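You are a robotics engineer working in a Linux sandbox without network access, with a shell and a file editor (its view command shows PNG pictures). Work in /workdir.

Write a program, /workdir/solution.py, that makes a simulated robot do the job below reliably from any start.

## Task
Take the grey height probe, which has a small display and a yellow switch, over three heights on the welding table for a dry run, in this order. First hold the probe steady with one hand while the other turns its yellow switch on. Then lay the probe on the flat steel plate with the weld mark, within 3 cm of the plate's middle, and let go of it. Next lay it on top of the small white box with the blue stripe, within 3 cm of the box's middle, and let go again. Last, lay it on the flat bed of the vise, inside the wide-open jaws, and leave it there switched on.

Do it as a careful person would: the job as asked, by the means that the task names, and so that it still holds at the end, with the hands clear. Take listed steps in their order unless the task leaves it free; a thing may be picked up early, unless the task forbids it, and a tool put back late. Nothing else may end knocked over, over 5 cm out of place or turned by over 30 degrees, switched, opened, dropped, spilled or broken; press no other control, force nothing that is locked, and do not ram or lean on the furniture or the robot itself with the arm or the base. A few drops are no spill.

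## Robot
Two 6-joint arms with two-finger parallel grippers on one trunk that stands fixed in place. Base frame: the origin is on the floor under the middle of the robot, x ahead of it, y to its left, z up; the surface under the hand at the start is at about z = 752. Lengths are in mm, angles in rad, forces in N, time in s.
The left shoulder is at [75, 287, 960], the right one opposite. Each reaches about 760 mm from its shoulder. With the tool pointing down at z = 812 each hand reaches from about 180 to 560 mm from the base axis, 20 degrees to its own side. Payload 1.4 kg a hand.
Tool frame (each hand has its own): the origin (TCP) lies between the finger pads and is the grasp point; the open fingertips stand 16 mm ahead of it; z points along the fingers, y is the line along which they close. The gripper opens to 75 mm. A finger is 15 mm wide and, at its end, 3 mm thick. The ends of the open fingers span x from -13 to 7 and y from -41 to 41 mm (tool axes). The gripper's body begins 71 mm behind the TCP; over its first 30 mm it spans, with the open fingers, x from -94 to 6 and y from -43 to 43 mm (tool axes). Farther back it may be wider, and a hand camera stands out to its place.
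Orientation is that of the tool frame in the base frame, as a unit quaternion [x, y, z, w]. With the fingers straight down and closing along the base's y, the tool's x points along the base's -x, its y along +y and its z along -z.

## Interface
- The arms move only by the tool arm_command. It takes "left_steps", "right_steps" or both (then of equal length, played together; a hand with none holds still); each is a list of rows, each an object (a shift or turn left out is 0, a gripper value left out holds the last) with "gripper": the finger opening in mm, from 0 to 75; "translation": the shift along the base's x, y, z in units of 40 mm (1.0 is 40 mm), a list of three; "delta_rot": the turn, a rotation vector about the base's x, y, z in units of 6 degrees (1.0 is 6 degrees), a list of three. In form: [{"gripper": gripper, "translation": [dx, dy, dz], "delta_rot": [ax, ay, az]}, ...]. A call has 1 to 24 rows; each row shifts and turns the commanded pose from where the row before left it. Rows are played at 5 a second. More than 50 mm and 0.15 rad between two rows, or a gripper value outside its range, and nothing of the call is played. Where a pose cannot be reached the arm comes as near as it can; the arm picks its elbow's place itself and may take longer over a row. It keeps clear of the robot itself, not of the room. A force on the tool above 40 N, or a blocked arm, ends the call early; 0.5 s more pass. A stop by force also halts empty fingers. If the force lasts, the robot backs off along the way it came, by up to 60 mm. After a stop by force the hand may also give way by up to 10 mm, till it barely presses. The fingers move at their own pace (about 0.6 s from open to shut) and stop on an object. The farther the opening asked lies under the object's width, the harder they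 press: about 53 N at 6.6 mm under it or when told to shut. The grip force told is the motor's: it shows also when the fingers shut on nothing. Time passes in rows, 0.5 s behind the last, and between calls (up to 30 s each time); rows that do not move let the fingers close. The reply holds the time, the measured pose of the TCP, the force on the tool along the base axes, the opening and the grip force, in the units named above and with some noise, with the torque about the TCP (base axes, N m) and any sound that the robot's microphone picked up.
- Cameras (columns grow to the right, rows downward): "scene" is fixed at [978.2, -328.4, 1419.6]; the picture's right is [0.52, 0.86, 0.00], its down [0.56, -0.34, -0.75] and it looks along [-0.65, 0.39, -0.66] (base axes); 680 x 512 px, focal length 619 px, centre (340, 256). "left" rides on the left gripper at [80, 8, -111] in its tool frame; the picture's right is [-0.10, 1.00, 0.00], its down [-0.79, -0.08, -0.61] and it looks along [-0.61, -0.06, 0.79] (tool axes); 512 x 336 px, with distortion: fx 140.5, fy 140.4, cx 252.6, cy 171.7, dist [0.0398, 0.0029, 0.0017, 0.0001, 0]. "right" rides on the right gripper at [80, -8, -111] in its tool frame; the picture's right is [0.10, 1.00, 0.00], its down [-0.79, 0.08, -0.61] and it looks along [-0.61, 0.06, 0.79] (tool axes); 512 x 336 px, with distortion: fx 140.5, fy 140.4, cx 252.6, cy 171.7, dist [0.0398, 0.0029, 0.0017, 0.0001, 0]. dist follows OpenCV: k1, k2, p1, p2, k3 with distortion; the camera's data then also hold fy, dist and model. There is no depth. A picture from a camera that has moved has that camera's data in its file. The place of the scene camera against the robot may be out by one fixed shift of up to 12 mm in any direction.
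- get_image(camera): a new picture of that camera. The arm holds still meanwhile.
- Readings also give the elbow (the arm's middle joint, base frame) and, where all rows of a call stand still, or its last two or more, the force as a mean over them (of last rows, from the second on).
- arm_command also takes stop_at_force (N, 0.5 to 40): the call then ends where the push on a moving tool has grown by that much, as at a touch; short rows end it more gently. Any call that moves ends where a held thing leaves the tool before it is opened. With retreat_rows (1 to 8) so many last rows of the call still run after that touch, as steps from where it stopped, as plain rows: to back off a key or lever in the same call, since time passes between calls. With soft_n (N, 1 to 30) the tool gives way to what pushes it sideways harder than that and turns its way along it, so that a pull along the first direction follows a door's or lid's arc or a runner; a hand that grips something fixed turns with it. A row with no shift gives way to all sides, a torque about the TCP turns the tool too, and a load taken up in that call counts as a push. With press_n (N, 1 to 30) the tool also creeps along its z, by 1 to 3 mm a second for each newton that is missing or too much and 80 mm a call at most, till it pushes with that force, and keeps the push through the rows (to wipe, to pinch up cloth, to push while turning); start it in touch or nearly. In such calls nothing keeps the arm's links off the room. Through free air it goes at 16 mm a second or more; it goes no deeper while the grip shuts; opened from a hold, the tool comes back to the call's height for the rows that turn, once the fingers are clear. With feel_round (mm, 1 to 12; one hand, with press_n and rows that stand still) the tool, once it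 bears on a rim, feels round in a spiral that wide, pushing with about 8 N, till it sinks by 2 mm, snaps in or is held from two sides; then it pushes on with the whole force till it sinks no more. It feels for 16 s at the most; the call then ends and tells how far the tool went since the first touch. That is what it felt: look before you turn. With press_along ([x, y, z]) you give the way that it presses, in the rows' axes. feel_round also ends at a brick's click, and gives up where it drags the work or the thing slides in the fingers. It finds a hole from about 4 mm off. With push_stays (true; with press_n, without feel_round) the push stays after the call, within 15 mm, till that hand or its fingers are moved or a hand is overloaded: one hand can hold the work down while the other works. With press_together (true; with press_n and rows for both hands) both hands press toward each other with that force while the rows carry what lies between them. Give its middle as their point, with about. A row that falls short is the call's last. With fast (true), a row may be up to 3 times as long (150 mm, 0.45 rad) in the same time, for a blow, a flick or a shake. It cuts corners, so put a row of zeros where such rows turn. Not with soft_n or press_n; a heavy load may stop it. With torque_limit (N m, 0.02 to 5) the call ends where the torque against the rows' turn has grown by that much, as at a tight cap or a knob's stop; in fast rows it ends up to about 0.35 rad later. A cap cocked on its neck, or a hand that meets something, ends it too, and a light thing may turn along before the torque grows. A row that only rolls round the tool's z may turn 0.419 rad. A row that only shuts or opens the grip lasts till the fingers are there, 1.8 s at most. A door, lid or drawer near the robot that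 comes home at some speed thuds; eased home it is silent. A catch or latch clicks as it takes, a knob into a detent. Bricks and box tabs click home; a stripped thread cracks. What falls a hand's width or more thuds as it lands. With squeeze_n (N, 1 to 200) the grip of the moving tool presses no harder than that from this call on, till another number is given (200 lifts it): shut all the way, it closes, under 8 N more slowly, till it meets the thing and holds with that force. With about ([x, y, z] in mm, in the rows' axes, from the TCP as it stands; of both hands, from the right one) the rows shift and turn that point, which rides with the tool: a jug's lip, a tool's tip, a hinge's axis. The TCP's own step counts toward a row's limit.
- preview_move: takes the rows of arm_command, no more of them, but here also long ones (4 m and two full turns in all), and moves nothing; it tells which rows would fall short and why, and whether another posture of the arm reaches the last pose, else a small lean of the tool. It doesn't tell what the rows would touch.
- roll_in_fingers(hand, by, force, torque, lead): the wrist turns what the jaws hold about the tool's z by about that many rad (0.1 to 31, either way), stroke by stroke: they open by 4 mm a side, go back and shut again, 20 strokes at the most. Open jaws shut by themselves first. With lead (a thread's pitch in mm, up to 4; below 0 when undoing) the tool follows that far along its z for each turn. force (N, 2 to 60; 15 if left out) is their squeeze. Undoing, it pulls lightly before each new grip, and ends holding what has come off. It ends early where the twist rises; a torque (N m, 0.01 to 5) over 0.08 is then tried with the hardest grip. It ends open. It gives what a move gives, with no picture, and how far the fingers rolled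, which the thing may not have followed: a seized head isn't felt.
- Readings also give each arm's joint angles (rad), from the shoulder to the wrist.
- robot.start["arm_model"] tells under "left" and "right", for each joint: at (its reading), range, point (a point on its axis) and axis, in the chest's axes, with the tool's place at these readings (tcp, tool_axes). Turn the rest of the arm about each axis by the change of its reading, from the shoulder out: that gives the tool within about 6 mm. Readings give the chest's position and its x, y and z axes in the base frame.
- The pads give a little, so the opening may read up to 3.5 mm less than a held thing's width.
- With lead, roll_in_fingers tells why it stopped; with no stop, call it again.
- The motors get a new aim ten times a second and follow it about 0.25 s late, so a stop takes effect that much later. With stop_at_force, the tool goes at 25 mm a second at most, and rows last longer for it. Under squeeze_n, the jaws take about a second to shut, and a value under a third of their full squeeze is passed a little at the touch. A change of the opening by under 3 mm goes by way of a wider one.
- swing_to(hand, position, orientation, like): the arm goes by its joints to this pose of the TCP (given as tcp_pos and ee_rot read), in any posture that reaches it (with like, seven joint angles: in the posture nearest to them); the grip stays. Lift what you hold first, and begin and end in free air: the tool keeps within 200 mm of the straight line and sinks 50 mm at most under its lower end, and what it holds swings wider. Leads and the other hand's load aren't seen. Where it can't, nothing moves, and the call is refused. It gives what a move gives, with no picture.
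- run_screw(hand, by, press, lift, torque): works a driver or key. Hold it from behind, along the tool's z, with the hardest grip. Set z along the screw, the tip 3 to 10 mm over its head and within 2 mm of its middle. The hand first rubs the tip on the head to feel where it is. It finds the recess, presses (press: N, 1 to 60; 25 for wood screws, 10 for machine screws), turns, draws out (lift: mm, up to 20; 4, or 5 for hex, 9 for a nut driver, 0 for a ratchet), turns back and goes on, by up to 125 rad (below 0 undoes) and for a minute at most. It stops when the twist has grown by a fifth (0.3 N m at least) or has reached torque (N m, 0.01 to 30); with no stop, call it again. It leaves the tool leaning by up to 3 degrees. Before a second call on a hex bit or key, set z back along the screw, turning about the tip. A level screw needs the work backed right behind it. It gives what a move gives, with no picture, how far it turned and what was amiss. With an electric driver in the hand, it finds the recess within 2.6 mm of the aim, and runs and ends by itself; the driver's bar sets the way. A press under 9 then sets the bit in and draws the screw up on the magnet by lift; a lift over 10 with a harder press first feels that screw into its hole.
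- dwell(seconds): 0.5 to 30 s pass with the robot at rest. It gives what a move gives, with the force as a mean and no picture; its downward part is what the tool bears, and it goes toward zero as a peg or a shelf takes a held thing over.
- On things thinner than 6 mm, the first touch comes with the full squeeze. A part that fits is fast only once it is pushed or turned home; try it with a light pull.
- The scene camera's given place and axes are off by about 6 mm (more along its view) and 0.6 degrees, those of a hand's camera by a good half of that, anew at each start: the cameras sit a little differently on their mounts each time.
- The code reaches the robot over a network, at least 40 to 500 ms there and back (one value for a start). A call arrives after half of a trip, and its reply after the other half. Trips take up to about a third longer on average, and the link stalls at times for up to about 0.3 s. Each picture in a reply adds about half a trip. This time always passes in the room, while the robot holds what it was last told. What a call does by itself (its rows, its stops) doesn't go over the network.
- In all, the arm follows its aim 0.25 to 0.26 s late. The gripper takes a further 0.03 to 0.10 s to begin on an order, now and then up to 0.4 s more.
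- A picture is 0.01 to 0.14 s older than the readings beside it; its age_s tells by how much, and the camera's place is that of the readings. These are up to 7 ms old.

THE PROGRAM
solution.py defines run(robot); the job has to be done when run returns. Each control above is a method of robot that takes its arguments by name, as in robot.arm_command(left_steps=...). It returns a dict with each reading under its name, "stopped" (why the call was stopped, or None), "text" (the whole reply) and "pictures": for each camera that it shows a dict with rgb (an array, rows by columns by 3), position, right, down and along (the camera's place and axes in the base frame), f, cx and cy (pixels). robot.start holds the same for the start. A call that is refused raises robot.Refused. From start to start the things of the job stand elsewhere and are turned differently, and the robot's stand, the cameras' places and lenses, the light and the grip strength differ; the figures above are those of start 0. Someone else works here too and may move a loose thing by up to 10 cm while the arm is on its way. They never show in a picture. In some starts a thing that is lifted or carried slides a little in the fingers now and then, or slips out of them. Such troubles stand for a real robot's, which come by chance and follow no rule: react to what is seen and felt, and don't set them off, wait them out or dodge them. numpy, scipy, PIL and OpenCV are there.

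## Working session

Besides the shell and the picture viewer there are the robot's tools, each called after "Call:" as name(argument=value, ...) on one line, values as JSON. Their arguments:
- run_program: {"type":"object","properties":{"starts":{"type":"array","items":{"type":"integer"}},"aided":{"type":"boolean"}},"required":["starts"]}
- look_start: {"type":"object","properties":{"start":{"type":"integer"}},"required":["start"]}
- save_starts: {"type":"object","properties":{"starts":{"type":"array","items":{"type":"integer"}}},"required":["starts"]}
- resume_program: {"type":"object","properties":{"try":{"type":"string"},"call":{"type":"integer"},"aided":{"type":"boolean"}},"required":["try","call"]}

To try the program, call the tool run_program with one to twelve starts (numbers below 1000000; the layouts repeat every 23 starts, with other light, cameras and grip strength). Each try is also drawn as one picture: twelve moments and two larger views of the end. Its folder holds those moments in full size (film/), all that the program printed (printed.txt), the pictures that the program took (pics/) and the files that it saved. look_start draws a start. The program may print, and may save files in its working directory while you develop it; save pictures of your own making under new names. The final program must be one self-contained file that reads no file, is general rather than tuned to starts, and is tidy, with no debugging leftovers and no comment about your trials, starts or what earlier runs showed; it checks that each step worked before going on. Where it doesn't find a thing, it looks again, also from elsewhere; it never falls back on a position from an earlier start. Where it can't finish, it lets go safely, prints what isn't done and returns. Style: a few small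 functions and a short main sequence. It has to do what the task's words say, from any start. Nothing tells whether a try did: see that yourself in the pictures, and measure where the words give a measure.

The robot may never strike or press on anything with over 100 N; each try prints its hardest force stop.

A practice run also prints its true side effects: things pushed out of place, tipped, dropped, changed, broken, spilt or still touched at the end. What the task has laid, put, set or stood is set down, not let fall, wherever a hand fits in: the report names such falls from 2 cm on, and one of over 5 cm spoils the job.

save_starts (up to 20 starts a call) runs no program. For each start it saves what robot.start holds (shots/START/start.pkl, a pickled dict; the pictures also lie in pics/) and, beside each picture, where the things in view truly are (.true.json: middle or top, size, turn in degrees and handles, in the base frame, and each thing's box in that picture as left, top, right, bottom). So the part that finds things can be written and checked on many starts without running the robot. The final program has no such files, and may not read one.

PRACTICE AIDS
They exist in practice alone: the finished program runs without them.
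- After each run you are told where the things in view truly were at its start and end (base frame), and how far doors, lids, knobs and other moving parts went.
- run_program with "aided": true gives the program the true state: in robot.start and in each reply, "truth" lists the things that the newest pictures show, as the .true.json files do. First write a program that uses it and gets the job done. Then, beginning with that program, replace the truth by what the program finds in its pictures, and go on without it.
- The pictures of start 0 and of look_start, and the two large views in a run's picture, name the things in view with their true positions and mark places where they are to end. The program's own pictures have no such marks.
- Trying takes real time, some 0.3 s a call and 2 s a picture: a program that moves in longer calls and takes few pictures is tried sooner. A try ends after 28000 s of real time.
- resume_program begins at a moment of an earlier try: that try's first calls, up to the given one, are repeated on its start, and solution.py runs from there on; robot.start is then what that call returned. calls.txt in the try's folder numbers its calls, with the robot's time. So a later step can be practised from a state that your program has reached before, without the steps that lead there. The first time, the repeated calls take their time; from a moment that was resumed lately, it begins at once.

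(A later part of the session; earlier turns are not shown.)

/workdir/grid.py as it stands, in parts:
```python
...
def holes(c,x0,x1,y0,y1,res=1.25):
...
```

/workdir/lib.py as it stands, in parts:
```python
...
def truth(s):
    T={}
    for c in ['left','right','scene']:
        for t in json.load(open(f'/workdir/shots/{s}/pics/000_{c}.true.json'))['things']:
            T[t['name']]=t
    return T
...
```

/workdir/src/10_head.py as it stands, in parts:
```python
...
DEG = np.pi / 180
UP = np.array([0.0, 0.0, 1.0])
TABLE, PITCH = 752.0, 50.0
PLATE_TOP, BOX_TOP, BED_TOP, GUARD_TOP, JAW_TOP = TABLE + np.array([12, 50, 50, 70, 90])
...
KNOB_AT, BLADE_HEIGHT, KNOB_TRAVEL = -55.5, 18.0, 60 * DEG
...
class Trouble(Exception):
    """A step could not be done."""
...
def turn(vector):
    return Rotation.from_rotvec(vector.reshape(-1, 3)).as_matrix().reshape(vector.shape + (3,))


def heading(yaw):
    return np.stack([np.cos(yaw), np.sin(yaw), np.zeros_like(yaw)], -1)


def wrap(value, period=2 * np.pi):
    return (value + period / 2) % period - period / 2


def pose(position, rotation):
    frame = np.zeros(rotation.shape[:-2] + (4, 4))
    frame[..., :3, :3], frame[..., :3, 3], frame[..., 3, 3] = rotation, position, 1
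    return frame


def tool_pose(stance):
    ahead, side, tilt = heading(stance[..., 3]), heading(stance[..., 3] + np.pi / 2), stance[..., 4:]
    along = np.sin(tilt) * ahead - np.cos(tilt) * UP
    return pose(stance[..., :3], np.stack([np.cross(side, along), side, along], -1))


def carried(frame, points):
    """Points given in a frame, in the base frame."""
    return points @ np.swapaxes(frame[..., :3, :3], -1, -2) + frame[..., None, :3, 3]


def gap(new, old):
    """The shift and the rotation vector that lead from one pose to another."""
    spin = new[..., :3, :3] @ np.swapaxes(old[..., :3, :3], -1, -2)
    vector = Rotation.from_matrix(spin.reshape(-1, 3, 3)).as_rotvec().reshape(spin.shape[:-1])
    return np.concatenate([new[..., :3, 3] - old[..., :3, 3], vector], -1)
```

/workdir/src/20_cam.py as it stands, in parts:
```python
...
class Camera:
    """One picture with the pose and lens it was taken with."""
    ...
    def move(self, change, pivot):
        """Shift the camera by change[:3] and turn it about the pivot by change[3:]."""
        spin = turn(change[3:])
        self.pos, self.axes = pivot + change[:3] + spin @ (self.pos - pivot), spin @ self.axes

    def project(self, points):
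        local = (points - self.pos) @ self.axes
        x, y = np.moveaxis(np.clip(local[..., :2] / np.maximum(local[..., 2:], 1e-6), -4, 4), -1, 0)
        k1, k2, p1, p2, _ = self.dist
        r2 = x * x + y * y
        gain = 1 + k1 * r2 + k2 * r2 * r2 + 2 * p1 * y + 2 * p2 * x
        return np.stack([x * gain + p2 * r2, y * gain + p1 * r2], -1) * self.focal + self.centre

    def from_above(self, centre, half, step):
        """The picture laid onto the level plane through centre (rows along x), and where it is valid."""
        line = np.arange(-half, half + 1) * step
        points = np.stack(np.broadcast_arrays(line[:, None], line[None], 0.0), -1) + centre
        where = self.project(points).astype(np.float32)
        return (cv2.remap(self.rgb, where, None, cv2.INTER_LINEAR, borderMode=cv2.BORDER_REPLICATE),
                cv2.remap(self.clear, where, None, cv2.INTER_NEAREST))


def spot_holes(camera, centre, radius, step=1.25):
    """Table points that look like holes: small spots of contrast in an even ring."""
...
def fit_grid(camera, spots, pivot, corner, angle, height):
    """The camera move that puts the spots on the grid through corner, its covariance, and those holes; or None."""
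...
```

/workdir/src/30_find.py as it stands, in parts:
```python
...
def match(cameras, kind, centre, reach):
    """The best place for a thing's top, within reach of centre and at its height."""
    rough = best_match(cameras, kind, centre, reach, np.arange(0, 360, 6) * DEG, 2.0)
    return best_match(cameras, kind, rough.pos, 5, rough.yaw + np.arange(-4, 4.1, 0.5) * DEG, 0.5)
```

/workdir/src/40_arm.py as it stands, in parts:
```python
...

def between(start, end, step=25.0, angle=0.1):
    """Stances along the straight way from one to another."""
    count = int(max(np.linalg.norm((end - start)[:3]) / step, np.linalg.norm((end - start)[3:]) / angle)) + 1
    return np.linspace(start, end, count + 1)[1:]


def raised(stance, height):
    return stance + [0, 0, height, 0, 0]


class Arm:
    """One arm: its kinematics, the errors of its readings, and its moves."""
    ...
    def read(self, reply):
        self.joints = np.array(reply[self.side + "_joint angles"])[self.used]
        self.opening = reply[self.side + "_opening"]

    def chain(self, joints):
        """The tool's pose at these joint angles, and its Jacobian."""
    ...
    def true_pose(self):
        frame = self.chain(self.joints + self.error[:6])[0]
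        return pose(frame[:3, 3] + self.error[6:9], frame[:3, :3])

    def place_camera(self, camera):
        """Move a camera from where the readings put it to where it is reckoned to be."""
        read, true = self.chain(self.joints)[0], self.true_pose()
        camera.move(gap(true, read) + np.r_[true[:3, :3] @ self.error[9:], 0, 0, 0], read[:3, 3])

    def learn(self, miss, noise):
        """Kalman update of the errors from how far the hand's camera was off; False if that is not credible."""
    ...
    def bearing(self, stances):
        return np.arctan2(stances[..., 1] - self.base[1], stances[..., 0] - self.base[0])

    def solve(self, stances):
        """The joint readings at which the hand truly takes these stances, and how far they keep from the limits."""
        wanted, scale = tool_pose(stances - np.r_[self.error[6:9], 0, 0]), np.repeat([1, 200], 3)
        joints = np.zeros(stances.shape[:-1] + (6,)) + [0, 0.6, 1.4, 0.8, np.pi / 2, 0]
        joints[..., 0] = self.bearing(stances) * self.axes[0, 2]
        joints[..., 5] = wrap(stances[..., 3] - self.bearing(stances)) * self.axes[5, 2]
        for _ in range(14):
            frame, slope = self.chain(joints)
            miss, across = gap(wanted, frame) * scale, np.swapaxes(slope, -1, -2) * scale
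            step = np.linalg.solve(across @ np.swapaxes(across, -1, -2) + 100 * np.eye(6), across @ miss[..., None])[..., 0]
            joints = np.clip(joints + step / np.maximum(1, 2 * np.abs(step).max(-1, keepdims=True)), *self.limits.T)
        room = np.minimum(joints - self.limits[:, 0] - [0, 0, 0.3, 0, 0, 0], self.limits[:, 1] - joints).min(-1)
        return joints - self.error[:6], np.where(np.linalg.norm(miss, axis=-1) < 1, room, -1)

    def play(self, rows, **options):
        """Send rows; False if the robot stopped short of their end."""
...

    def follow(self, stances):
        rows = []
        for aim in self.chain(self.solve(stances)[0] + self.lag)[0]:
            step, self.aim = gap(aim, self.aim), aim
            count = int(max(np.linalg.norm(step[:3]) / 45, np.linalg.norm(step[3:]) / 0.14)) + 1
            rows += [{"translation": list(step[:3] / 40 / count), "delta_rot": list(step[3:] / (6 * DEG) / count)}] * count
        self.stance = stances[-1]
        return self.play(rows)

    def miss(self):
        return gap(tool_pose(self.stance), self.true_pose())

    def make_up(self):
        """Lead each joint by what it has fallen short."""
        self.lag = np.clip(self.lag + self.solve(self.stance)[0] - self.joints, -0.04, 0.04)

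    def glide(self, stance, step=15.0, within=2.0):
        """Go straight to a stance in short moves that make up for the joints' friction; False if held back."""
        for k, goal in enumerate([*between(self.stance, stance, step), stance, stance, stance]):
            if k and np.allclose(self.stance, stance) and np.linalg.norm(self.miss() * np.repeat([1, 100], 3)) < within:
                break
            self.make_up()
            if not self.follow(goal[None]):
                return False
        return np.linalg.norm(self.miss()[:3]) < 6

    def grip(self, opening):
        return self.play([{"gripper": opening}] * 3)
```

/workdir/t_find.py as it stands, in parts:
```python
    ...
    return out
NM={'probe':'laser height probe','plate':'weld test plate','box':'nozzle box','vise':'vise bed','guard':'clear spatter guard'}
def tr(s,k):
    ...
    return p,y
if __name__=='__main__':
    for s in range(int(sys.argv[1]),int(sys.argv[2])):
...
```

```bash
cd /workdir; python3 - <<'E'
s=open('src/20_cam.py').read()
s=s.replace('''    def from_above(''','''    def hide(self, corners):
        """Leave out the part of the picture that this convex body covers."""
        if np.all((corners - self.pos) @ self.axes[:, 2] > 0):
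            cv2.fillConvexPoly(self.clear, cv2.convexHull(self.project(corners).round().astype(np.int32)), 0)

    def from_above(''')
open('src/20_cam.py','w').write(s)
s=open('src/40_arm.py').read()
a=s.index("    def follow(")
s=s[:a]+'''    def follow(self, stances):
        """Go through stances, slowly enough for the elbow to keep up with its motor."""
        goals = self.solve(stances)[0] + self.lag
        rows = []
        for start, goal in zip([self.joints + self.lag, *goals], goals):
            count = int(np.max(np.abs(goal - start) / JOINT_STEP)) + 1
            for aim in self.chain(np.linspace(start, goal, count + 1)[1:])[0]:
                step, self.aim = gap(aim, self.aim), aim
                parts = int(max(np.linalg.norm(step[:3]) / 45, np.linalg.norm(step[3:]) / 0.14)) + 1
                rows += [{"translation": list(step[:3] / 40 / parts), "delta_rot": list(step[3:] / (6 * DEG) / parts)}] * parts
        self.stance = stances[-1]
        return self.play(rows)

    def miss(self):
        return gap(tool_pose(self.stance), self.true_pose())

    def glide(self, stance, step=15.0, within=2.0):
        """Go straight to a stance in short moves that make up for the joints' friction; False if held back."""
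        for goal in [*between(self.stance, stance, step), stance, stance, stance]:
            self.lag = np.clip(self.lag + self.solve(self.stance)[0] - self.joints, -0.04, 0.04)
            if not self.follow(goal[None]):
                return False
            if np.allclose(goal, stance) and np.linalg.norm(self.miss() * np.repeat([1, 100], 3)) < within:
                break
        return np.linalg.norm(self.miss()[:3]) < 6

    def grip(self, opening):
        return self.play([{"gripper": opening}] * 3)


'''
s=s.replace("[0, 0, 0.3, 0, 0, 0]","[0, 0, 0.45, 0, 0, 0]")
s=s.replace("def between(",'''JOINT_STEP = np.array([0.08, 0.05, 0.045, 0.08, 0.1, 0.12])  # the most that a joint turns in one row


def between(''')
open('src/40_arm.py','w').write(s)
E
cat > src/50_cell.py <<'E'
# ---------------------------------------------------------------- the table and what is on it

# Upright blocks in a thing's own axes: from u, to u, half width, top (above the thing's place).
BLOCKS = {"probe": [(-76, 76, 20, 0), (KNOB_AT - 12, KNOB_AT + 12, 12, BLADE_HEIGHT)],
          "plate": [(-70, 70, 50, 0)], "box": [(-45, 45, 30, 0)], "guard": [(-75, 75, 8, 0)],
          "vise": [(-162, 76, 45, 0), (49, 76, 45, 40), (-162, -50, 45, 40), (-320, -162, 17, 38)]}


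def blocks_of(things):
    return [(thing.pos + (u0 + u1) / 2 * heading(thing.yaw) + top * UP, thing.yaw, (u1 - u0) / 2, half)
            for kind, thing in things.items() for u0, u1, half, top in BLOCKS[kind]]


def corners_of(block):
    centre, yaw, length, width = block
    return carried(pose(centre, turn(yaw * UP)), lattice((-length, length), (-width, width), (TABLE - centre[2], 0)))


def distance_to(block, points):
    centre, yaw, length, width = block
    u, v, z = np.moveaxis((points - centre) @ turn(yaw * UP), -1, 0)
    return np.maximum(np.maximum(np.abs(u) - length, np.abs(v) - width), z)


def lattice(*spans, step=np.inf):
    lines = [np.unique(np.linspace(low, high, int((high - low) / step) + 2)) for low, high in spans]
    return np.array(list(itertools.product(*lines)))


def finger_points(opening):
    """The outer face of the finger on the tool's +y side."""
    return np.vstack([lattice((-13 + 1.2 * (z - 16), 7), (opening / 2 + 3 + 0.3 * (16 - z),) * 2, (z, z), step=25)
                      for z in (16, 0, -17, -34, -52)])


def hand_points(opening):
    """The fingers, the palm, the camera with its bracket and the wrist, in the tool's frame."""
    finger = finger_points(opening)
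    return np.vstack([finger, finger * [1, -1, 1], lattice((-94, 6), (-43, 43), (-62, -62), step=30),
                      lattice((74, 98), (-20, 20), (-129, -105), step=25), lattice((6, 74), (-8, 8), (-106, -106), step=25),
                      lattice((-76, -12), (-32, 32), (-200, -130))])


class Cell:
    """The two arms, the cameras' latest pictures and what they have shown."""

    def __init__(self, robot):
        self.robot, self.things = robot, {}
        self.arms = self.left, self.right = Arm(robot, "left"), Arm(robot, "right")
        self.holes = np.zeros((41, 41), bool)  # grid holes seen so far, by row and column from the base's axis
        self.corner, self.scene_error = np.zeros(2), None

    def cells(self, points):
        index = np.clip(np.round((points[..., :2] - self.corner) / PITCH), -20, 20).astype(int)
        return index[..., 0], index[..., 1]

    def picture(self, name):
        return Camera(self.robot.get_image(camera=name)["pictures"][name])

    def overview(self):
        """A picture of the fixed camera. Its first one lays down where the hole grid is."""
        camera = self.picture("scene")
        if self.scene_error is None:
            fit = fit_grid(camera, spot_holes(camera, WORK_AREA, 600), camera.pos, 0, 2 * DEG, 24)
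            if fit is None:
                raise Trouble("the table's holes are not to be seen")
            self.corner, self.scene_error = -fit[0][:2], fit[0] * [0, 0, 1, 1, 1, 1]
        camera.move(self.scene_error, camera.pos)
        spots = spot_holes(camera, WORK_AREA, 600)
        self.holes[self.cells(spots[np.hypot(*wrap(spots[:, :2] - self.corner, PITCH).T) < 3.5])] = True
        return camera

    def look(self, arm):
        """A picture of a hand's camera, which also corrects that arm's errors where it shows enough holes."""
        for _ in range(2):
            camera, tip = self.picture(arm.side), arm.true_pose()
            arm.place_camera(camera)
            for side in (1, -1):
                camera.hide(carried(tip, np.vstack([finger_points(arm.opening), finger_points(arm.opening - 12)]) * [1, side, 1]))
            angle, height = (2.5 * DEG, 9) if arm.error.any() else (9 * DEG, 15)
            fit = fit_grid(camera, spot_holes(camera, tip[:3, 3], 350), tip[:3, 3], self.corner, angle, height)
            if fit and arm.learn(*fit[:2]):
                camera.move(fit[0], tip[:3, 3])
                self.holes[self.cells(fit[2])] = True
                break
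            arm.read(self.robot.dwell(seconds=2))
        return camera

    def hide_vise(self, cameras):
        for block, camera in itertools.product(blocks_of({"vise": self.things["vise"]}), cameras):
            camera.hide(corners_of(block))

    def support(self, place):
        """The height of what a thing at this place would lie on."""
        blocks = blocks_of({kind: self.things[kind] for kind in ("plate", "box", "vise") if kind in self.things})
        return max([TABLE] + [block[0][2] for block in blocks if distance_to(block, np.r_[place[:2], 0]) < 0])

    def crowding(self, points, margin, without=()):
        """A cost for sets of points (..., n, 3) that come within margin of things, or low over table not seen to be bare."""
        blocks = blocks_of({kind: thing for kind, thing in self.things.items() if kind not in without})
        room = np.array([distance_to(block, points).min(-1) for block in blocks + [PEDESTAL]] + [points[..., 2].min(-1) - TABLE])
        cost = (np.maximum(1 - room / margin, 0) ** 2 * 10 + 100 * (room < 0)).sum(0)
        return cost + 0.2 * (self.doubtful()[self.cells(points)] & (points[..., 2] < JAW_TOP + 10)).sum(-1)

    def doubtful(self):
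        """Grid cells behind the table's front row that show no hole and belong to no known thing."""
        index = np.fft.fftfreq(41, 1 / 41)
        nodes = np.stack(np.meshgrid(index * PITCH + self.corner[0], index * PITCH + self.corner[1], [0], indexing="ij"), -1)[:, :, 0]
        known = np.any([distance_to(block, nodes) < 40 for block in blocks_of(self.things)], 0)
        return ~self.holes & ~known & (nodes[..., 0] >= nodes[self.holes.sum(1) > 3, 0, 0].min())


E
python3 - <<'E'
s=open('/workdir/src/10_head.py').read()
s=s.replace("\nThing = ","WORK_AREA = np.array([480.0, -30.0, 0.0])\nPEDESTAL = (np.array([0.0, 0.0, 925.0]), 0.0, 130, 420)\n\nThing = ")
open('/workdir/src/10_head.py','w').write(s)
E
```

```text
(no output)
```

```bash
cd /workdir; python3 - <<'E'
s=open('src/50_cell.py').read()
s=s.replace('''        self.holes = np.zeros((41, 41), bool)  # grid holes seen so far, by row and column from the base's axis
''','''        self.holes = np.zeros((41, 41), bool)  # the grid's holes seen so far, with the robot in the middle
''')
s=s.replace("-20, 20).astype(int)\n","-20, 20).astype(int) + 20\n")
a=s.index("        index = np.fft")
s=s[:a]+'''        nodes = np.dstack([(np.dstack(np.indices(self.holes.shape)) - 20) * PITCH + self.corner, 0 * self.holes])
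        known = np.any([distance_to(block, nodes) < 40 for block in blocks_of(self.things)], 0)
        return ~self.holes & ~known & (np.cumsum(self.holes.sum(1) > 3) > 0)[:, None]

    def locate(self, kind, cameras, reach=None):
        """Find a thing in these pictures, within reach of where it was or anywhere; False if it is not seen."""
        centre = self.things[kind].pos if reach else WORK_AREA
        heights = [KINDS[kind].top]
        if kind == "probe":
            heights = PROBE_HEIGHT + np.array([self.support(centre)] if reach and reach < 50 else [TABLE, PLATE_TOP, BOX_TOP])
        best = max((match(cameras, kind, np.r_[centre[:2], height], reach or 380) for height in heights), key=lambda thing: thing.score)
        if best.score < KINDS[kind].least:
            return False
        self.things[kind] = best._replace(pos=np.r_[best.pos[:2], self.support(best.pos) + PROBE_HEIGHT]) if kind == "probe" else best
        return True


'''
open('src/50_cell.py','w').write(s)
E
cat > src/60_plan.py <<'E'
# ---------------------------------------------------------------- planning
# A spot is a pose of the probe with a cost: x, y, z of its top, yaw, cost.
# A grip is the hand's yaw against the probe's, its tilt, and how far short of the probe's middle it stands.

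GRIPS = np.array(list(itertools.product((0, np.pi), np.array([-15, 0, 12, 24, 32, 38, 44, 50]) * DEG, (0, 12, 24, 36))))
STEADYING_GRIP = np.array([np.pi, 40 * DEG, 46])
GRIP_DEPTH, OPEN, HOPELESS = 8.0, 60.0, 100.0


def spot_of(thing):
    return np.r_[thing.pos, thing.yaw, 0]


def grip_stance(spot, grip):
    yaw = spot[..., 3] + grip[..., 0]
    position = spot[..., :3] - grip[..., 2:] * heading(yaw) - GRIP_DEPTH * UP
    return np.concatenate([position, np.stack(np.broadcast_arrays(yaw, grip[..., 1]), -1)], -1)


def knob_stance(spot, angle):
    """The fingertips astride the switch's blade when that is turned by angle."""
    yaw = spot[..., 3] + np.pi / 2 - angle
    position = spot[..., :3] + KNOB_AT * heading(spot[..., 3]) - 6 * heading(yaw) + (BLADE_HEIGHT + 5) * UP
    return np.concatenate([position, np.stack(np.broadcast_arrays(yaw, 42 * DEG), -1)], -1)


def probe_points(spot):
    return carried(pose(spot[..., :3], turn(spot[..., 3:4] * UP)), lattice((-76, 76), (-20, 20), (-PROBE_HEIGHT,) * 2, step=22))


def strain(arm, stances):
    """A cost for stances near the joints' limits."""
    room = arm.solve(stances)[1]
    return np.where(room < 0.12, 10 * HOPELESS, 100 * np.maximum(0.4 - room, 0) ** 2)


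def stance_cost(cell, arm, stances, opening=OPEN):
    points = carried(tool_pose(stances), hand_points(opening))
    return np.maximum(strain(arm, stances), strain(arm, raised(stances, 50))) + cell.crowding(points, 20, ["probe"])


def grip_costs(cell, spots):
    """By arm, spot and grip."""
    stances = grip_stance(spots[:, None], GRIPS)
    return np.array([stance_cost(cell, arm, stances) for arm in cell.arms]) + (GRIPS[:, 1] / 0.6) ** 2 + (GRIPS[:, 2] / 20) ** 2


def switching_cost(cell, spots):
    turning = [stance_cost(cell, cell.left, knob_stance(spots, angle), 25) for angle in np.linspace(0, KNOB_TRAVEL, 3)]
    crossed = HOPELESS * (np.abs(wrap(spots[..., 3] + 97 * DEG)) > 45 * DEG)
    return stance_cost(cell, cell.right, grip_stance(spots, STEADYING_GRIP)) + np.max(turning, 0) + crossed


def spots_on(cell, place):
    """The spots that will do on a thing, on the bare table, or on the table where both hands can work the switch."""
    if place in ("table", "switch"):
        spots = np.array([(x, y, TABLE + PROBE_HEIGHT, yaw * DEG, 0) for x in range(260, 561, 20) for y in range(-160, 321, 20)
                          for yaw in (range(-135, -59, 15) if place == "switch" else range(0, 360, 45))])
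        spots = spots[cell.holes[cell.cells(probe_points(spots))].all(-1)]
        spots[:, 4] = cell.crowding(probe_points(spots) + 2 * UP, 35, ["probe"])
        spots[:, 4] += switching_cost(cell, spots) if place == "switch" else np.hypot(spots[:, 0] - 400, spots[:, 1]) / 100
        return spots[np.argsort(spots[:, 4])[:60]]
    thing = cell.things[place]
    if place == "vise":
        inward = heading(thing.yaw + np.pi / 2) * -np.sign(heading(thing.yaw + np.pi / 2)[0])
        choices = [(shift * inward, yaw, (shift / 8) ** 2) for shift in (0, 8, 16) for yaw in (-np.pi / 2, np.pi / 2)]
    else:
        choices = [(0, yaw, 2 * np.sin(yaw) ** 2) for yaw in np.arange(0, 360, 15) * DEG]
    spots = np.array([(*thing.pos + shift + PROBE_HEIGHT * UP, thing.yaw + yaw, cost) for shift, yaw, cost in choices])
    spots[:, 4] += cell.crowding(probe_points(spots) + 2 * UP, 25, ["probe", place])
    return spots


def putting_costs(cell, places):
    """The spots of the first place and, by arm, spot and grip, what it costs to put the probe there and go on."""
    spots = spots_on(cell, places[0])
    here = grip_costs(cell, spots)
    total = here + spots[:, 4:]
    if places[1:]:
        onward = (here + putting_costs(cell, places[1:])[1].min(1, initial=np.inf)[:, None]).min((0, 2))
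        total += np.minimum(onward - onward.min(initial=np.inf), HOPELESS / 2)[:, None]
    return spots, total


def route(cell, arm, goal, height, opening, load):
    """The two corners of the clearest low way to a goal that comes down to it from at least this height."""
    ends = np.array([arm.stance, goal])
    ends[:, 3] = arm.bearing(ends) + wrap(ends[:, 3] - arm.bearing(ends))
    points, best = np.vstack([hand_points(opening), load]), (np.inf, None)
    for rise, inward in itertools.product(range(0, 140, 15), (0, 30, 80)):
        corners = ends - np.c_[inward * heading(arm.bearing(ends)), np.zeros((2, 2))]
        corners[:, 2] = np.maximum(ends[:, 2] + [15, 0], goal[2] + height + rise)
        path = np.vstack([between(a, b, 12) for a, b in itertools.pairwise([ends[0], *corners, raised(ends[1], 10)])])
        cost = strain(arm, path) / 10 + cell.crowding(carried(tool_pose(path), points), 28, ["probe"] if len(load) else [])
        if cost.max() < HOPELESS and cost.sum() + (rise + inward) / 4 < best[0]:
            best = cost.sum() + (rise + inward) / 4, corners
    if best[1] is None:
        raise Trouble("no clear way was found")
    return best[1]


E
cat > src/70_steps.py <<'E'
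# ---------------------------------------------------------------- steps

def travel(cell, arm, goal, height=0.0, load=np.zeros((0, 3))):
    """Go to a stance above a goal."""
    first, second = route(cell, arm, goal, height, arm.opening, load)
    arm.stance[3] = first[3]
    if arm.stance[2] < JAW_TOP + 30:
        arm.glide(first, within=4)
    arm.lag = np.zeros(6)
    if not arm.follow(np.vstack([between(arm.stance, first), between(first, second)])):
        raise Trouble("the arm was stopped on its way")


def park(cell, arm):
    side = np.sign(arm.base[1])
    stance = np.array([290, 380 * side, 950, 0.3 * side, 0.2])
    if not np.allclose(arm.stance, stance, atol=20):
        travel(cell, arm, stance)


def survey(cell, views=((390, 170, 940, -0.2, 0.25),)):
    """Look the table over with all three cameras and find everything on it."""
    cameras = [cell.overview()]
    for arm, view in itertools.product(cell.arms, views):
        side = np.sign(arm.base[1])
        arm.follow(between(arm.stance, np.array(view) * [1, side, 1, side, 1]))
        cameras.append(cell.look(arm))
    for arm in cell.arms:
        arm.follow(between(arm.stance, np.array([290, 380 * np.sign(arm.base[1]), 950, 0.3 * np.sign(arm.base[1]), 0.2])))
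    cameras[0] = cell.overview()
    for kind in ("vise", "plate", "box", "guard", "probe"):
        if not cell.locate(kind, cameras) and kind != "guard":
            raise Trouble(f"the {kind} was not found")
        if kind == "vise":
            cell.hide_vise(cameras)


def has_moved(cell, arm, kind):
    """Look at a thing again, with the fixed camera and with this arm's."""
    before, cameras = cell.things[kind], [cell.overview(), cell.look(arm)]
    if kind != "vise":
        cell.hide_vise(cameras)
    if not (cell.locate(kind, cameras, 30) or cell.locate(kind, cameras, 140)):
        raise Trouble(f"the {kind} is out of sight")
    return np.linalg.norm(cell.things[kind].pos - before.pos) > 12 or abs(wrap(cell.things[kind].yaw - before.yaw, np.pi)) > 0.15


def take_hold(cell, arm, grip):
    arm.grip(OPEN)
    travel(cell, arm, grip_stance(spot_of(cell.things["probe"]), grip), 60)
    if has_moved(cell, arm, "probe"):
        raise Trouble("the probe has moved")
    if not arm.glide(grip_stance(spot_of(cell.things["probe"]), grip)):
        raise Trouble("the fingers did not get round the probe")
    arm.grip(0)
    if abs(arm.opening - PROBE_WIDTH + 1) > 4:
        raise Trouble("the grip missed the probe")


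def set_down(arm, stance):
    """Sink in short steps till something bears the load, then stop pressing."""
    arm.glide(raised(stance, 24))
    heights = []
    for height in range(20, -24, -4):
        if not arm.follow(raised(stance, height)[None]):
            raise Trouble("the arm was stopped while setting down")
        heights.append(arm.true_pose()[2, 3] - stance[2])
        if height < 8 and heights[-3] - heights[-1] < 2.5:
            return arm.follow(raised(stance, heights[-1] - 2)[None])
        if heights[-1] < -9:
            break
    raise Trouble("nothing bears the probe")


def move_probe(cell, places):
    """Take the probe to the first place, with a grip and at a yaw that suit the places after it."""
    spots, costs = putting_costs(cell, places)
    total = grip_costs(cell, spot_of(cell.things["probe"])[None])[:, 0] + costs.min(1, initial=np.inf)
    hand, choice = np.unravel_index(total.argmin(), total.shape)
    arm, grip = cell.arms[hand], GRIPS[choice]
    if total.min() > 2 * HOPELESS:
        raise Trouble(f"no hand can take the probe to the {places[0]}")
    park(cell, cell.arms[1 - hand])
    take_hold(cell, arm, grip)
    load = carried(np.linalg.inv(tool_pose(arm.stance)), probe_points(spot_of(cell.things["probe"])))
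    for _ in range(3):
        spot = spots[costs[hand, :, choice].argmin()]
        travel(cell, arm, grip_stance(spot, grip), 25, load)
        if places[0] not in cell.things:
            cell.look(arm)
            break
        moved = has_moved(cell, arm, places[0])
        spots, costs = putting_costs(cell, places)
        if not moved:
            break
    set_down(arm, grip_stance(spot, grip))
    cell.things["probe"] = Thing(spot[:3], spot[3], 0)
    arm.grip(OPEN - 4)
    arm.glide(raised(arm.stance, 50), within=5)
    has_moved(cell, arm, "probe")


def switch_on(cell):
    move_probe(cell, ["switch", "plate", "box", "vise"])
    park(cell, cell.left)
    take_hold(cell, cell.right, STEADYING_GRIP)
    spot = spot_of(cell.things["probe"])
    cell.left.grip(25)
    travel(cell, cell.left, knob_stance(spot, 0), 35)
    has_moved(cell, cell.left, "probe")
    spot = spot_of(cell.things["probe"])
    cell.left.glide(knob_stance(spot, 0), 8, 1.5)
    cell.look(cell.left)
    cell.left.glide(knob_stance(spot, 0), 8, 1.5)
    cell.left.grip(0)
    for angle in np.linspace(0, KNOB_TRAVEL + 4 * DEG, 5)[1:]:
        cell.left.follow(np.array([knob_stance(spot, a) for a in np.linspace(angle - 16 * DEG, angle, 4)[1:]]))
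    cell.look(cell.left), cell.look(cell.right), cell.overview()
    cell.left.grip(25)
    cell.left.glide(raised(cell.left.stance, 40), within=5)
    cell.look(cell.left), cell.look(cell.right), cell.overview()
    park(cell, cell.left)
    cell.right.grip(OPEN)
    cell.right.glide(raised(cell.right.stance, 50), within=5)
    has_moved(cell, cell.right, "probe")


def run(robot):
    cell = Cell(robot)
    survey(cell)
    switch_on(cell)
    places = ["plate", "box", "vise"]
    for k in range(3):
        move_probe(cell, places[k:])
    for arm in cell.arms:
        park(cell, arm)
E
cat > build.py <<'E'
import sys,glob
s=''.join(open(f).read() for f in sorted(glob.glob('/workdir/src/[0-9]*.py')))
if 'final' not in sys.argv: s+=open('/workdir/dev.py').read()
open('/workdir/solution.py','w').write(s); print(len(s.splitlines()),'lines')
E
cat > dev.py <<'E'


# ================================================================ development trace
import pickle, time, traceback, functools
np.set_printoptions(precision=1, suppress=True, linewidth=220)
_LOG, _CALLS, _DEPTH, _CAMS = [], [], [0], []
def _say(*a): _LOG.append('  ' * _DEPTH[0] + ' '.join(str(x) for x in a))
def _fmt(x):
    if isinstance(x, Arm): return x.side
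    if isinstance(x, Thing): return f'{x.pos} {x.yaw/DEG:.0f}d s={x.score:.2f}'
    if isinstance(x, np.ndarray):
        if x.shape == (5,): return str(x / [1, 1, 1, DEG, DEG])
        if x.shape == (3,): return str(x / [DEG, DEG, 1])
        return '' if x.size != 10 else str(x[0] / [1, 1, 1, DEG, DEG]) + str(x[1] / [1, 1, 1, DEG, DEG])
    if isinstance(x, (Cell, Camera)) or isinstance(x, list) and x and isinstance(x[0], Camera): return ''
    return str(x)
def _trace(f, after=None):
    @functools.wraps(f)
    def g(*a, **k):
        if after is None: _say(f'#{len(_CALLS)}', f.__name__, *[_fmt(x) for x in a])
        _DEPTH[0] += 1
        try: r = f(*a, **k)
        except Trouble as t: _say('TROUBLE', t); raise
        finally: _DEPTH[0] -= 1
        if after: _say(f'#{len(_CALLS)}', f.__name__, after(r, *a))
        return r
    return g
for _n in ('survey', 'travel', 'take_hold', 'set_down', 'move_probe', 'switch_on', 'has_moved', 'recover', 'turn_switch', 'lay_on', 'put_down'):
    if _n in globals(): globals()[_n] = _trace(globals()[_n])
route = _trace(route, lambda r, *a: _fmt(r))
if 'blade_angle' in globals(): blade_angle = _trace(blade_angle, lambda r, *a: None if r is None else round(r / DEG))
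Arm.glide = _trace(Arm.glide, lambda r, s, *a: f'{s.side} {_fmt(s.stance)} {r} miss {s.miss()[:3]} {s.miss()[3:]/DEG}')
Arm.grip = _trace(Arm.grip, lambda r, s, *a: f'{s.side} {a} -> {s.opening}')
Arm.learn = _trace(Arm.learn, lambda r, s, m, n: f'{s.side} {r} {m[:3]} {m[3:]/DEG} mount {s.error[9:]}')
def _located(r, s, k, cams, *a):
    _CAMS.append((len(_CALLS), k, dict(s.things), [dict(c.__dict__, rgb=c.number, clear=np.packbits(c.clear)) for c in cams]))
    return f'{k} {a} {r} ' + (_fmt(s.things[k]) if r else '') + _truth(k, s)
Cell.locate = _trace(Cell.locate, _located)
_picture = Cell.picture
def _numbered(s, name):
    c = _picture(s, name); c.number = (len(_CALLS), name); return c
Cell.picture = _numbered
_TRUE = {}
def _truth(k, s):
    t = _TRUE.get({'probe': 'laser height probe', 'plate': 'weld test plate', 'box': 'nozzle box', 'vise': 'vise bed', 'guard': 'clear spatter guard'}[k])
    if not t: return ''
    return f" TRUE {np.array(t.get('centre', t.get('top'))) + np.r_[wrap(s.corner - [23, 20], 50), 0]} {t['yaw']} tilt {t.get('tilt')} sw {_TRUE.get('probe switch', {}).get('now')}"
class _Robot:
    def __init__(s, r): s.r, s.start, s.Refused = r, r.start, r.Refused
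    def __getattr__(s, n):
        def call(**k):
            r = getattr(s.r, n)(**k)
            _CALLS.append((n, k, {a: b for a, b in r.items() if a != 'pictures'}))
            for t in r.get('truth') or []: _TRUE[t['name']] = t
            extra = [l for l in r['text'].split('\n') if l and l.split(':')[0] not in r and 'joints allow' not in l and l != 'taken']
            if extra: _say(f'#{len(_CALLS)} t={r.get("time")} !!', extra)
            return r
        return call
_run = run
def run(robot):
    t = time.process_time()
    try: _run(_Robot(robot))
    except Exception: _say(traceback.format_exc()); print('EXC', traceback.format_exc().splitlines()[-1])
    _say('cpu', time.process_time() - t)
    open('trace.txt', 'w').write('\n'.join(_LOG) + '\n'); pickle.dump((_CALLS, _CAMS), open('calls.pkl', 'wb'))
E
python3 build.py
cat > t_plan.py <<'E'
import sys,time,glob
from lib import load,truth
exec(''.join(open(f).read() for f in sorted(glob.glob('/workdir/src/[0-9]*.py'))))
np.set_printoptions(precision=0,suppress=True,linewidth=200)
class RB: pass
NM={'probe':'laser height probe','plate':'weld test plate','box':'nozzle box','vise':'vise bed','guard':'clear spatter guard'}
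def world(s):
    r=RB(); r.start=load(s); c=Cell(r); c.corner=np.array([23,20.]); T={}
    for k in range(s%23,100,23): T={**truth(k),**T}
    for k,n in NM.items():
        if n not in T: continue
        t=T[n]; p=np.array(t.get('centre',t.get('top'))); y=t['yaw']*DEG
        if k=='vise': p=p+[0,-13.5,0]; y+=np.pi
        if k=='guard': p=p-17*heading(y+np.pi/2)
        p[2]=KINDS[k].top; c.things[k]=Thing(p,y,1)
    if 'guard' not in c.things: c.things['guard']=Thing(c.things['vise'].pos+[-90,-213,20],-96*DEG,1)
    cam=Camera(r.start['pictures']['scene']); f=fit_grid(cam,spot_holes(cam,WORK_AREA,600),cam.pos,c.corner,2*DEG,24)
    xs,n=np.unique(f[2][:,0],return_counts=True); front=xs[n>2].min()
    nodes=np.dstack([(np.dstack(np.indices(c.holes.shape))-20)*PITCH+c.corner,0*c.holes])
    c.holes=(nodes[...,0]>=front-1)&~np.any([distance_to(b,nodes)<8 for b in blocks_of(c.things)],0)
    if 'pendant stop button' in T:
        b=np.array(T['pendant stop button']['centre']); c.holes&=distance_to((np.r_[b[:2]+[-10,130],850],-52*DEG,150,110),nodes)>8
    return c,front
if __name__=='__main__':
  for s in range(int(sys.argv[1]),int(sys.argv[2])):
    c,front=world(s); places=['switch','plate','box','vise']; o=f'{s} f{front:.0f} probe{c.things["probe"].pos[:2]}'; t=time.time()
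    for k in range(4):
        spots,costs=putting_costs(c,places[k:])
        total=grip_costs(c,spot_of(c.things['probe'])[None])[:,0]+costs.min(1,initial=np.inf)
        h,g=np.unravel_index(total.argmin(),total.shape); spot=spots[costs[h,:,g].argmin()]; arm=c.arms[h]
        o+=f' | {"LR"[h]} {GRIPS[g]/[DEG,DEG,1]} c{total.min():.0f} -> {spot[:2]} {wrap(spot[3])/DEG:.0f}'
        arm.stance=grip_stance(spot_of(c.things['probe']),GRIPS[g]); ld=carried(np.linalg.inv(tool_pose(arm.stance)),probe_points(spot_of(c.things['probe'])))
        try: R=route(c,arm,grip_stance(spot,GRIPS[g]),25,40,ld); o+=f' z{R[1,2]-22-752:.0f}'+(' in' if np.hypot(*(R[0]-arm.stance)[:2])>1 else '')
        except Trouble: o+=' NOWAY'
        c.things['probe']=Thing(spot[:3],spot[3],0)
    print(o,f'{time.time()-t:.0f}s',flush=True)
E
export OMP_NUM_THREADS=1; (python3 t_plan.py 0 12 > tmp/f1.txt 2>&1 &  python3 t_plan.py 12 23 > tmp/f2.txt 2>&1; wait); cat tmp/f1.txt tmp/f2.txt
```

```text
830 lines
0 f323 probe[642.  39.] | L [ 0. 50. 36.] c45 -> [ 460. -140.] -105 z115 in | R [180.   0.   0.] c14 -> [363.  63.] -31 z37 | R [180.   0.   0.] c10 -> [ 341. -147.] -84 z75 | R [180.  50.  24.] c25 -> [645. -88.] -180 z120 4s
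1 f223 probe[679.  80.] | L [ 0. 50.  0.] c39 -> [420.  80.] -75 z40 in | L [0. 0. 0.] c12 -> [287.  16.] 14 z37 | R [0. 0. 0.] c10 -> [ 425. -220.] -53 z75 | R [ 0. 50. 24.] c25 -> [649. -54.] 0 z120 5s
2 f223 probe[542. 196.] | L [ 0. 12.  0.] c26 -> [400. 220.] -105 z40 | L [0. 0. 0.] c12 -> [262.  10.] 32 z52 | R [0. 0. 0.] c10 -> [ 261. -184.] -49 z75 | L [ 0. 24.  0.] c22 -> [492.  -4.] 0 z120 4s
3 f373 probe[486. 226.] | L [0. 0. 0.] c25 -> [420. -40.] -135 z40 | L [0. 0. 0.] c12 -> [380. 114.] -2 z52 | R [ 0. 24.  0.] c13 -> [ 372. -217.] -35 z75 | L [ 0. 50. 24.] c25 -> [603.  -4.] 0 z120 4s
4 f323 probe[615. 135.] | L [ 0. 32.  0.] c28 -> [500. 140.] -105 z40 | L [180.   0.   0.] c12 -> [318.   0.] 87 z52 | R [0. 0. 0.] c10 -> [ 377. -184.] 27 z75 | R [ 0. 32.  0.] c22 -> [550. -54.] 0 z120 4s
5 f273 probe[470. 141.] | L [0. 0. 0.] c25 -> [420. 240.] -105 z40 | L [0. 0. 0.] c12 -> [268.  82.] 11 z37 | R [0. 0. 0.] c10 -> [ 242. -193.] -64 z75 | L [ 0. 32.  0.] c22 -> [526.  -4.] 0 z120 4s
6 f223 probe[504.  49.] | L [ 0. 12.  0.] c27 -> [380. 200.] -105 z40 | L [180.   0.   0.] c12 -> [321.  14.] 127 z52 | R [0. 0. 0.] c10 -> [ 355. -292.] -22 z75 | R [ 0. 12. 12.] c21 -> [ 545. -172.] 0 z120 5s
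7 f273 probe[438. 216.] | L [0. 0. 0.] c24 -> [500. 140.] -120 z40 | L [0. 0. 0.] c12 -> [287. -52.] -147 z37 | R [180.   0.   0.] c10 -> [ 396. -264.] -126 z75 | R [180.  32.  12.] c25 -> [587. -44.] -180 z120 4s
8 f223 probe[680. 229.] | L [ 0. 50.  0.] c28 -> [280.  20.] -120 z115 | R [180.   0.   0.] c12 -> [425. -12.] -49 z37 | R [180.   0.   0.] c10 -> [ 347. -157.] -84 z75 | L [ 0. 32. 12.] c24 -> [584.  46.] 0 z120 4s
9 f273 probe[506. 221.] | L [ 0.  0. 12.] c25 -> [380. 240.] -105 z40 | L [0. 0. 0.] c13 -> [351.  70.] -24 z37 | R [0. 0. 0.] c10 -> [ 406. -104.] -1 z75 | L [ 0. 32. 12.] c25 -> [587.  40.] 0 z120 3s
10 f273 probe[691. 129.] | L [ 0. 50.  0.] c41 -> [320.  40.] -120 z115 | R [180.   0.   0.] c13 -> [449. -43.] -47 z37 | R [180.   0.   0.] c10 -> [ 458. -248.] 177 z75 | R [180.  50.  24.] c26 -> [650.  -4.] -180 z120 5s
11 f323 probe[589.  99.] | L [ 0. 32.  0.] c28 -> [400.   0.] -90 z40 | R [180.   0.   0.] c12 -> [ 366. -223.] -79 z37 | R [0. 0. 0.] c11 -> [ 517. -226.] -98 z75 | R [180.  32.  24.] c27 -> [ 645. -156.] -180 z120 5s
12 f323 probe[724. 162.] | L [ 0. 50. 12.] c29 -> [400. 140.] -90 z40 | L [0. 0. 0.] c12 -> [336. -18.] -6 z37 | R [0. 0. 0.] c10 -> [ 311. -174.] -30 z75 | R [ 0. 50. 12.] c26 -> [637. -13.] 0 z120 4s
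13 f273 probe[637. 131.] | L [ 0. 50.  0.] c35 -> [500. 100.] -105 z115 | L [0. 0. 0.] c12 -> [312.  37.] -110 z37 | R [180.   0.   0.] c10 -> [ 397. -179.] 148 z75 | R [180.  50.  24.] c26 -> [652.  -4.] -180 z120 4s
14 f273 probe[546. 186.] | L [ 0. 12.  0.] c26 -> [460.  40.] -105 z55 in | L [0. 0. 0.] c13 -> [330. 112.] -24 z37 | R [180.   0.   0.] c11 -> [ 321. -178.] -117 z75 | L [ 0. 50. 24.] c25 -> [595. -16.] 0 z120 4s
15 f273 probe[601. 183.] | L [ 0. 24.  0.] c27 -> [420. 220.] -90 z40 | L [0. 0. 0.] c12 -> [380.  40.] 14 z37 | R [ 0. 12. 12.] c13 -> [ 533. -128.] 2 z75 | R [ 0. 12. 12.] c1021 -> [745.  -4.] 0 NOWAY 5s
16 f273 probe[382.  87.] | L [0. 0. 0.] c24 -> [420. 180.] -105 z40 | L [180.   0.   0.] c12 -> [264. -59.] 147 z112 | R [0. 0. 0.] c11 -> [ 375. -214.] -60 z90 | R [ 0. 32.  0.] c22 -> [556. -54.] 0 z120 5s
17 f323 probe[516. -39.] | L [ 0. 32.  0.] c28 -> [400.   0.] -60 z25 | R [180.   0.   0.] c12 -> [ 348. -195.] 146 z52 | R [180.   0.   0.] c10 -> [ 436. -416.] 152 z75 | R [180.  32.  12.] c24 -> [ 645. -196.] -180 z120 5s
18 f223 probe[607. 276.] | L [ 0. 24.  0.] c27 -> [440.  20.] -120 z115 | L [0. 0. 0.] c12 -> [292. 186.] -77 z37 | R [180.  24.   0.] c14 -> [ 397. -232.] -91 z75 | L [ 0. 50. 24.] c25 -> [617.  46.] 0 z120 4s
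19 f323 probe[569. 151.] | L [ 0. 44. 12.] c30 -> [360. -60.] -120 z115 in | L [0. 0. 0.] c12 -> [370. 122.] -80 z37 | R [180.  24.   0.] c14 -> [ 369. -248.] 158 z75 | L [180.  50.  24.] c25 -> [645.  30.] -180 z120 4s
20 f323 probe[698. 180.] | L [ 0. 50.  0.] c28 -> [ 320. -160.] -90 z115 | R [180.   0.   0.] c13 -> [431. -19.] 139 z52 | R [180.   0.   0.] c10 -> [ 460. -222.] 122 z75 | R [180.  50.  24.] c25 -> [645. -52.] -180 z120 4s
21 f273 probe[486. -20.] | L [ 0. 24.  0.] c27 -> [360.   0.] -75 z40 | R [180.   0.   0.] c12 -> [ 263. -260.] -164 z37 | R [180.   0.   0.] c10 -> [ 421. -354.] 114 z75 | R [180.  24.   0.] c22 -> [ 595. -224.] -180 z120 4s
22 f323 probe[704.  37.] | L [ 0. 50. 36.] c37 -> [460. 160.] -90 z40 | L [0. 0. 0.] c12 -> [356. -83.] -145 z37 | R [180.   0.   0.] c10 -> [ 397. -268.] -127 z75 | R [180.  32.  12.] c25 -> [ 637. -152.] -180 z120 4s
```

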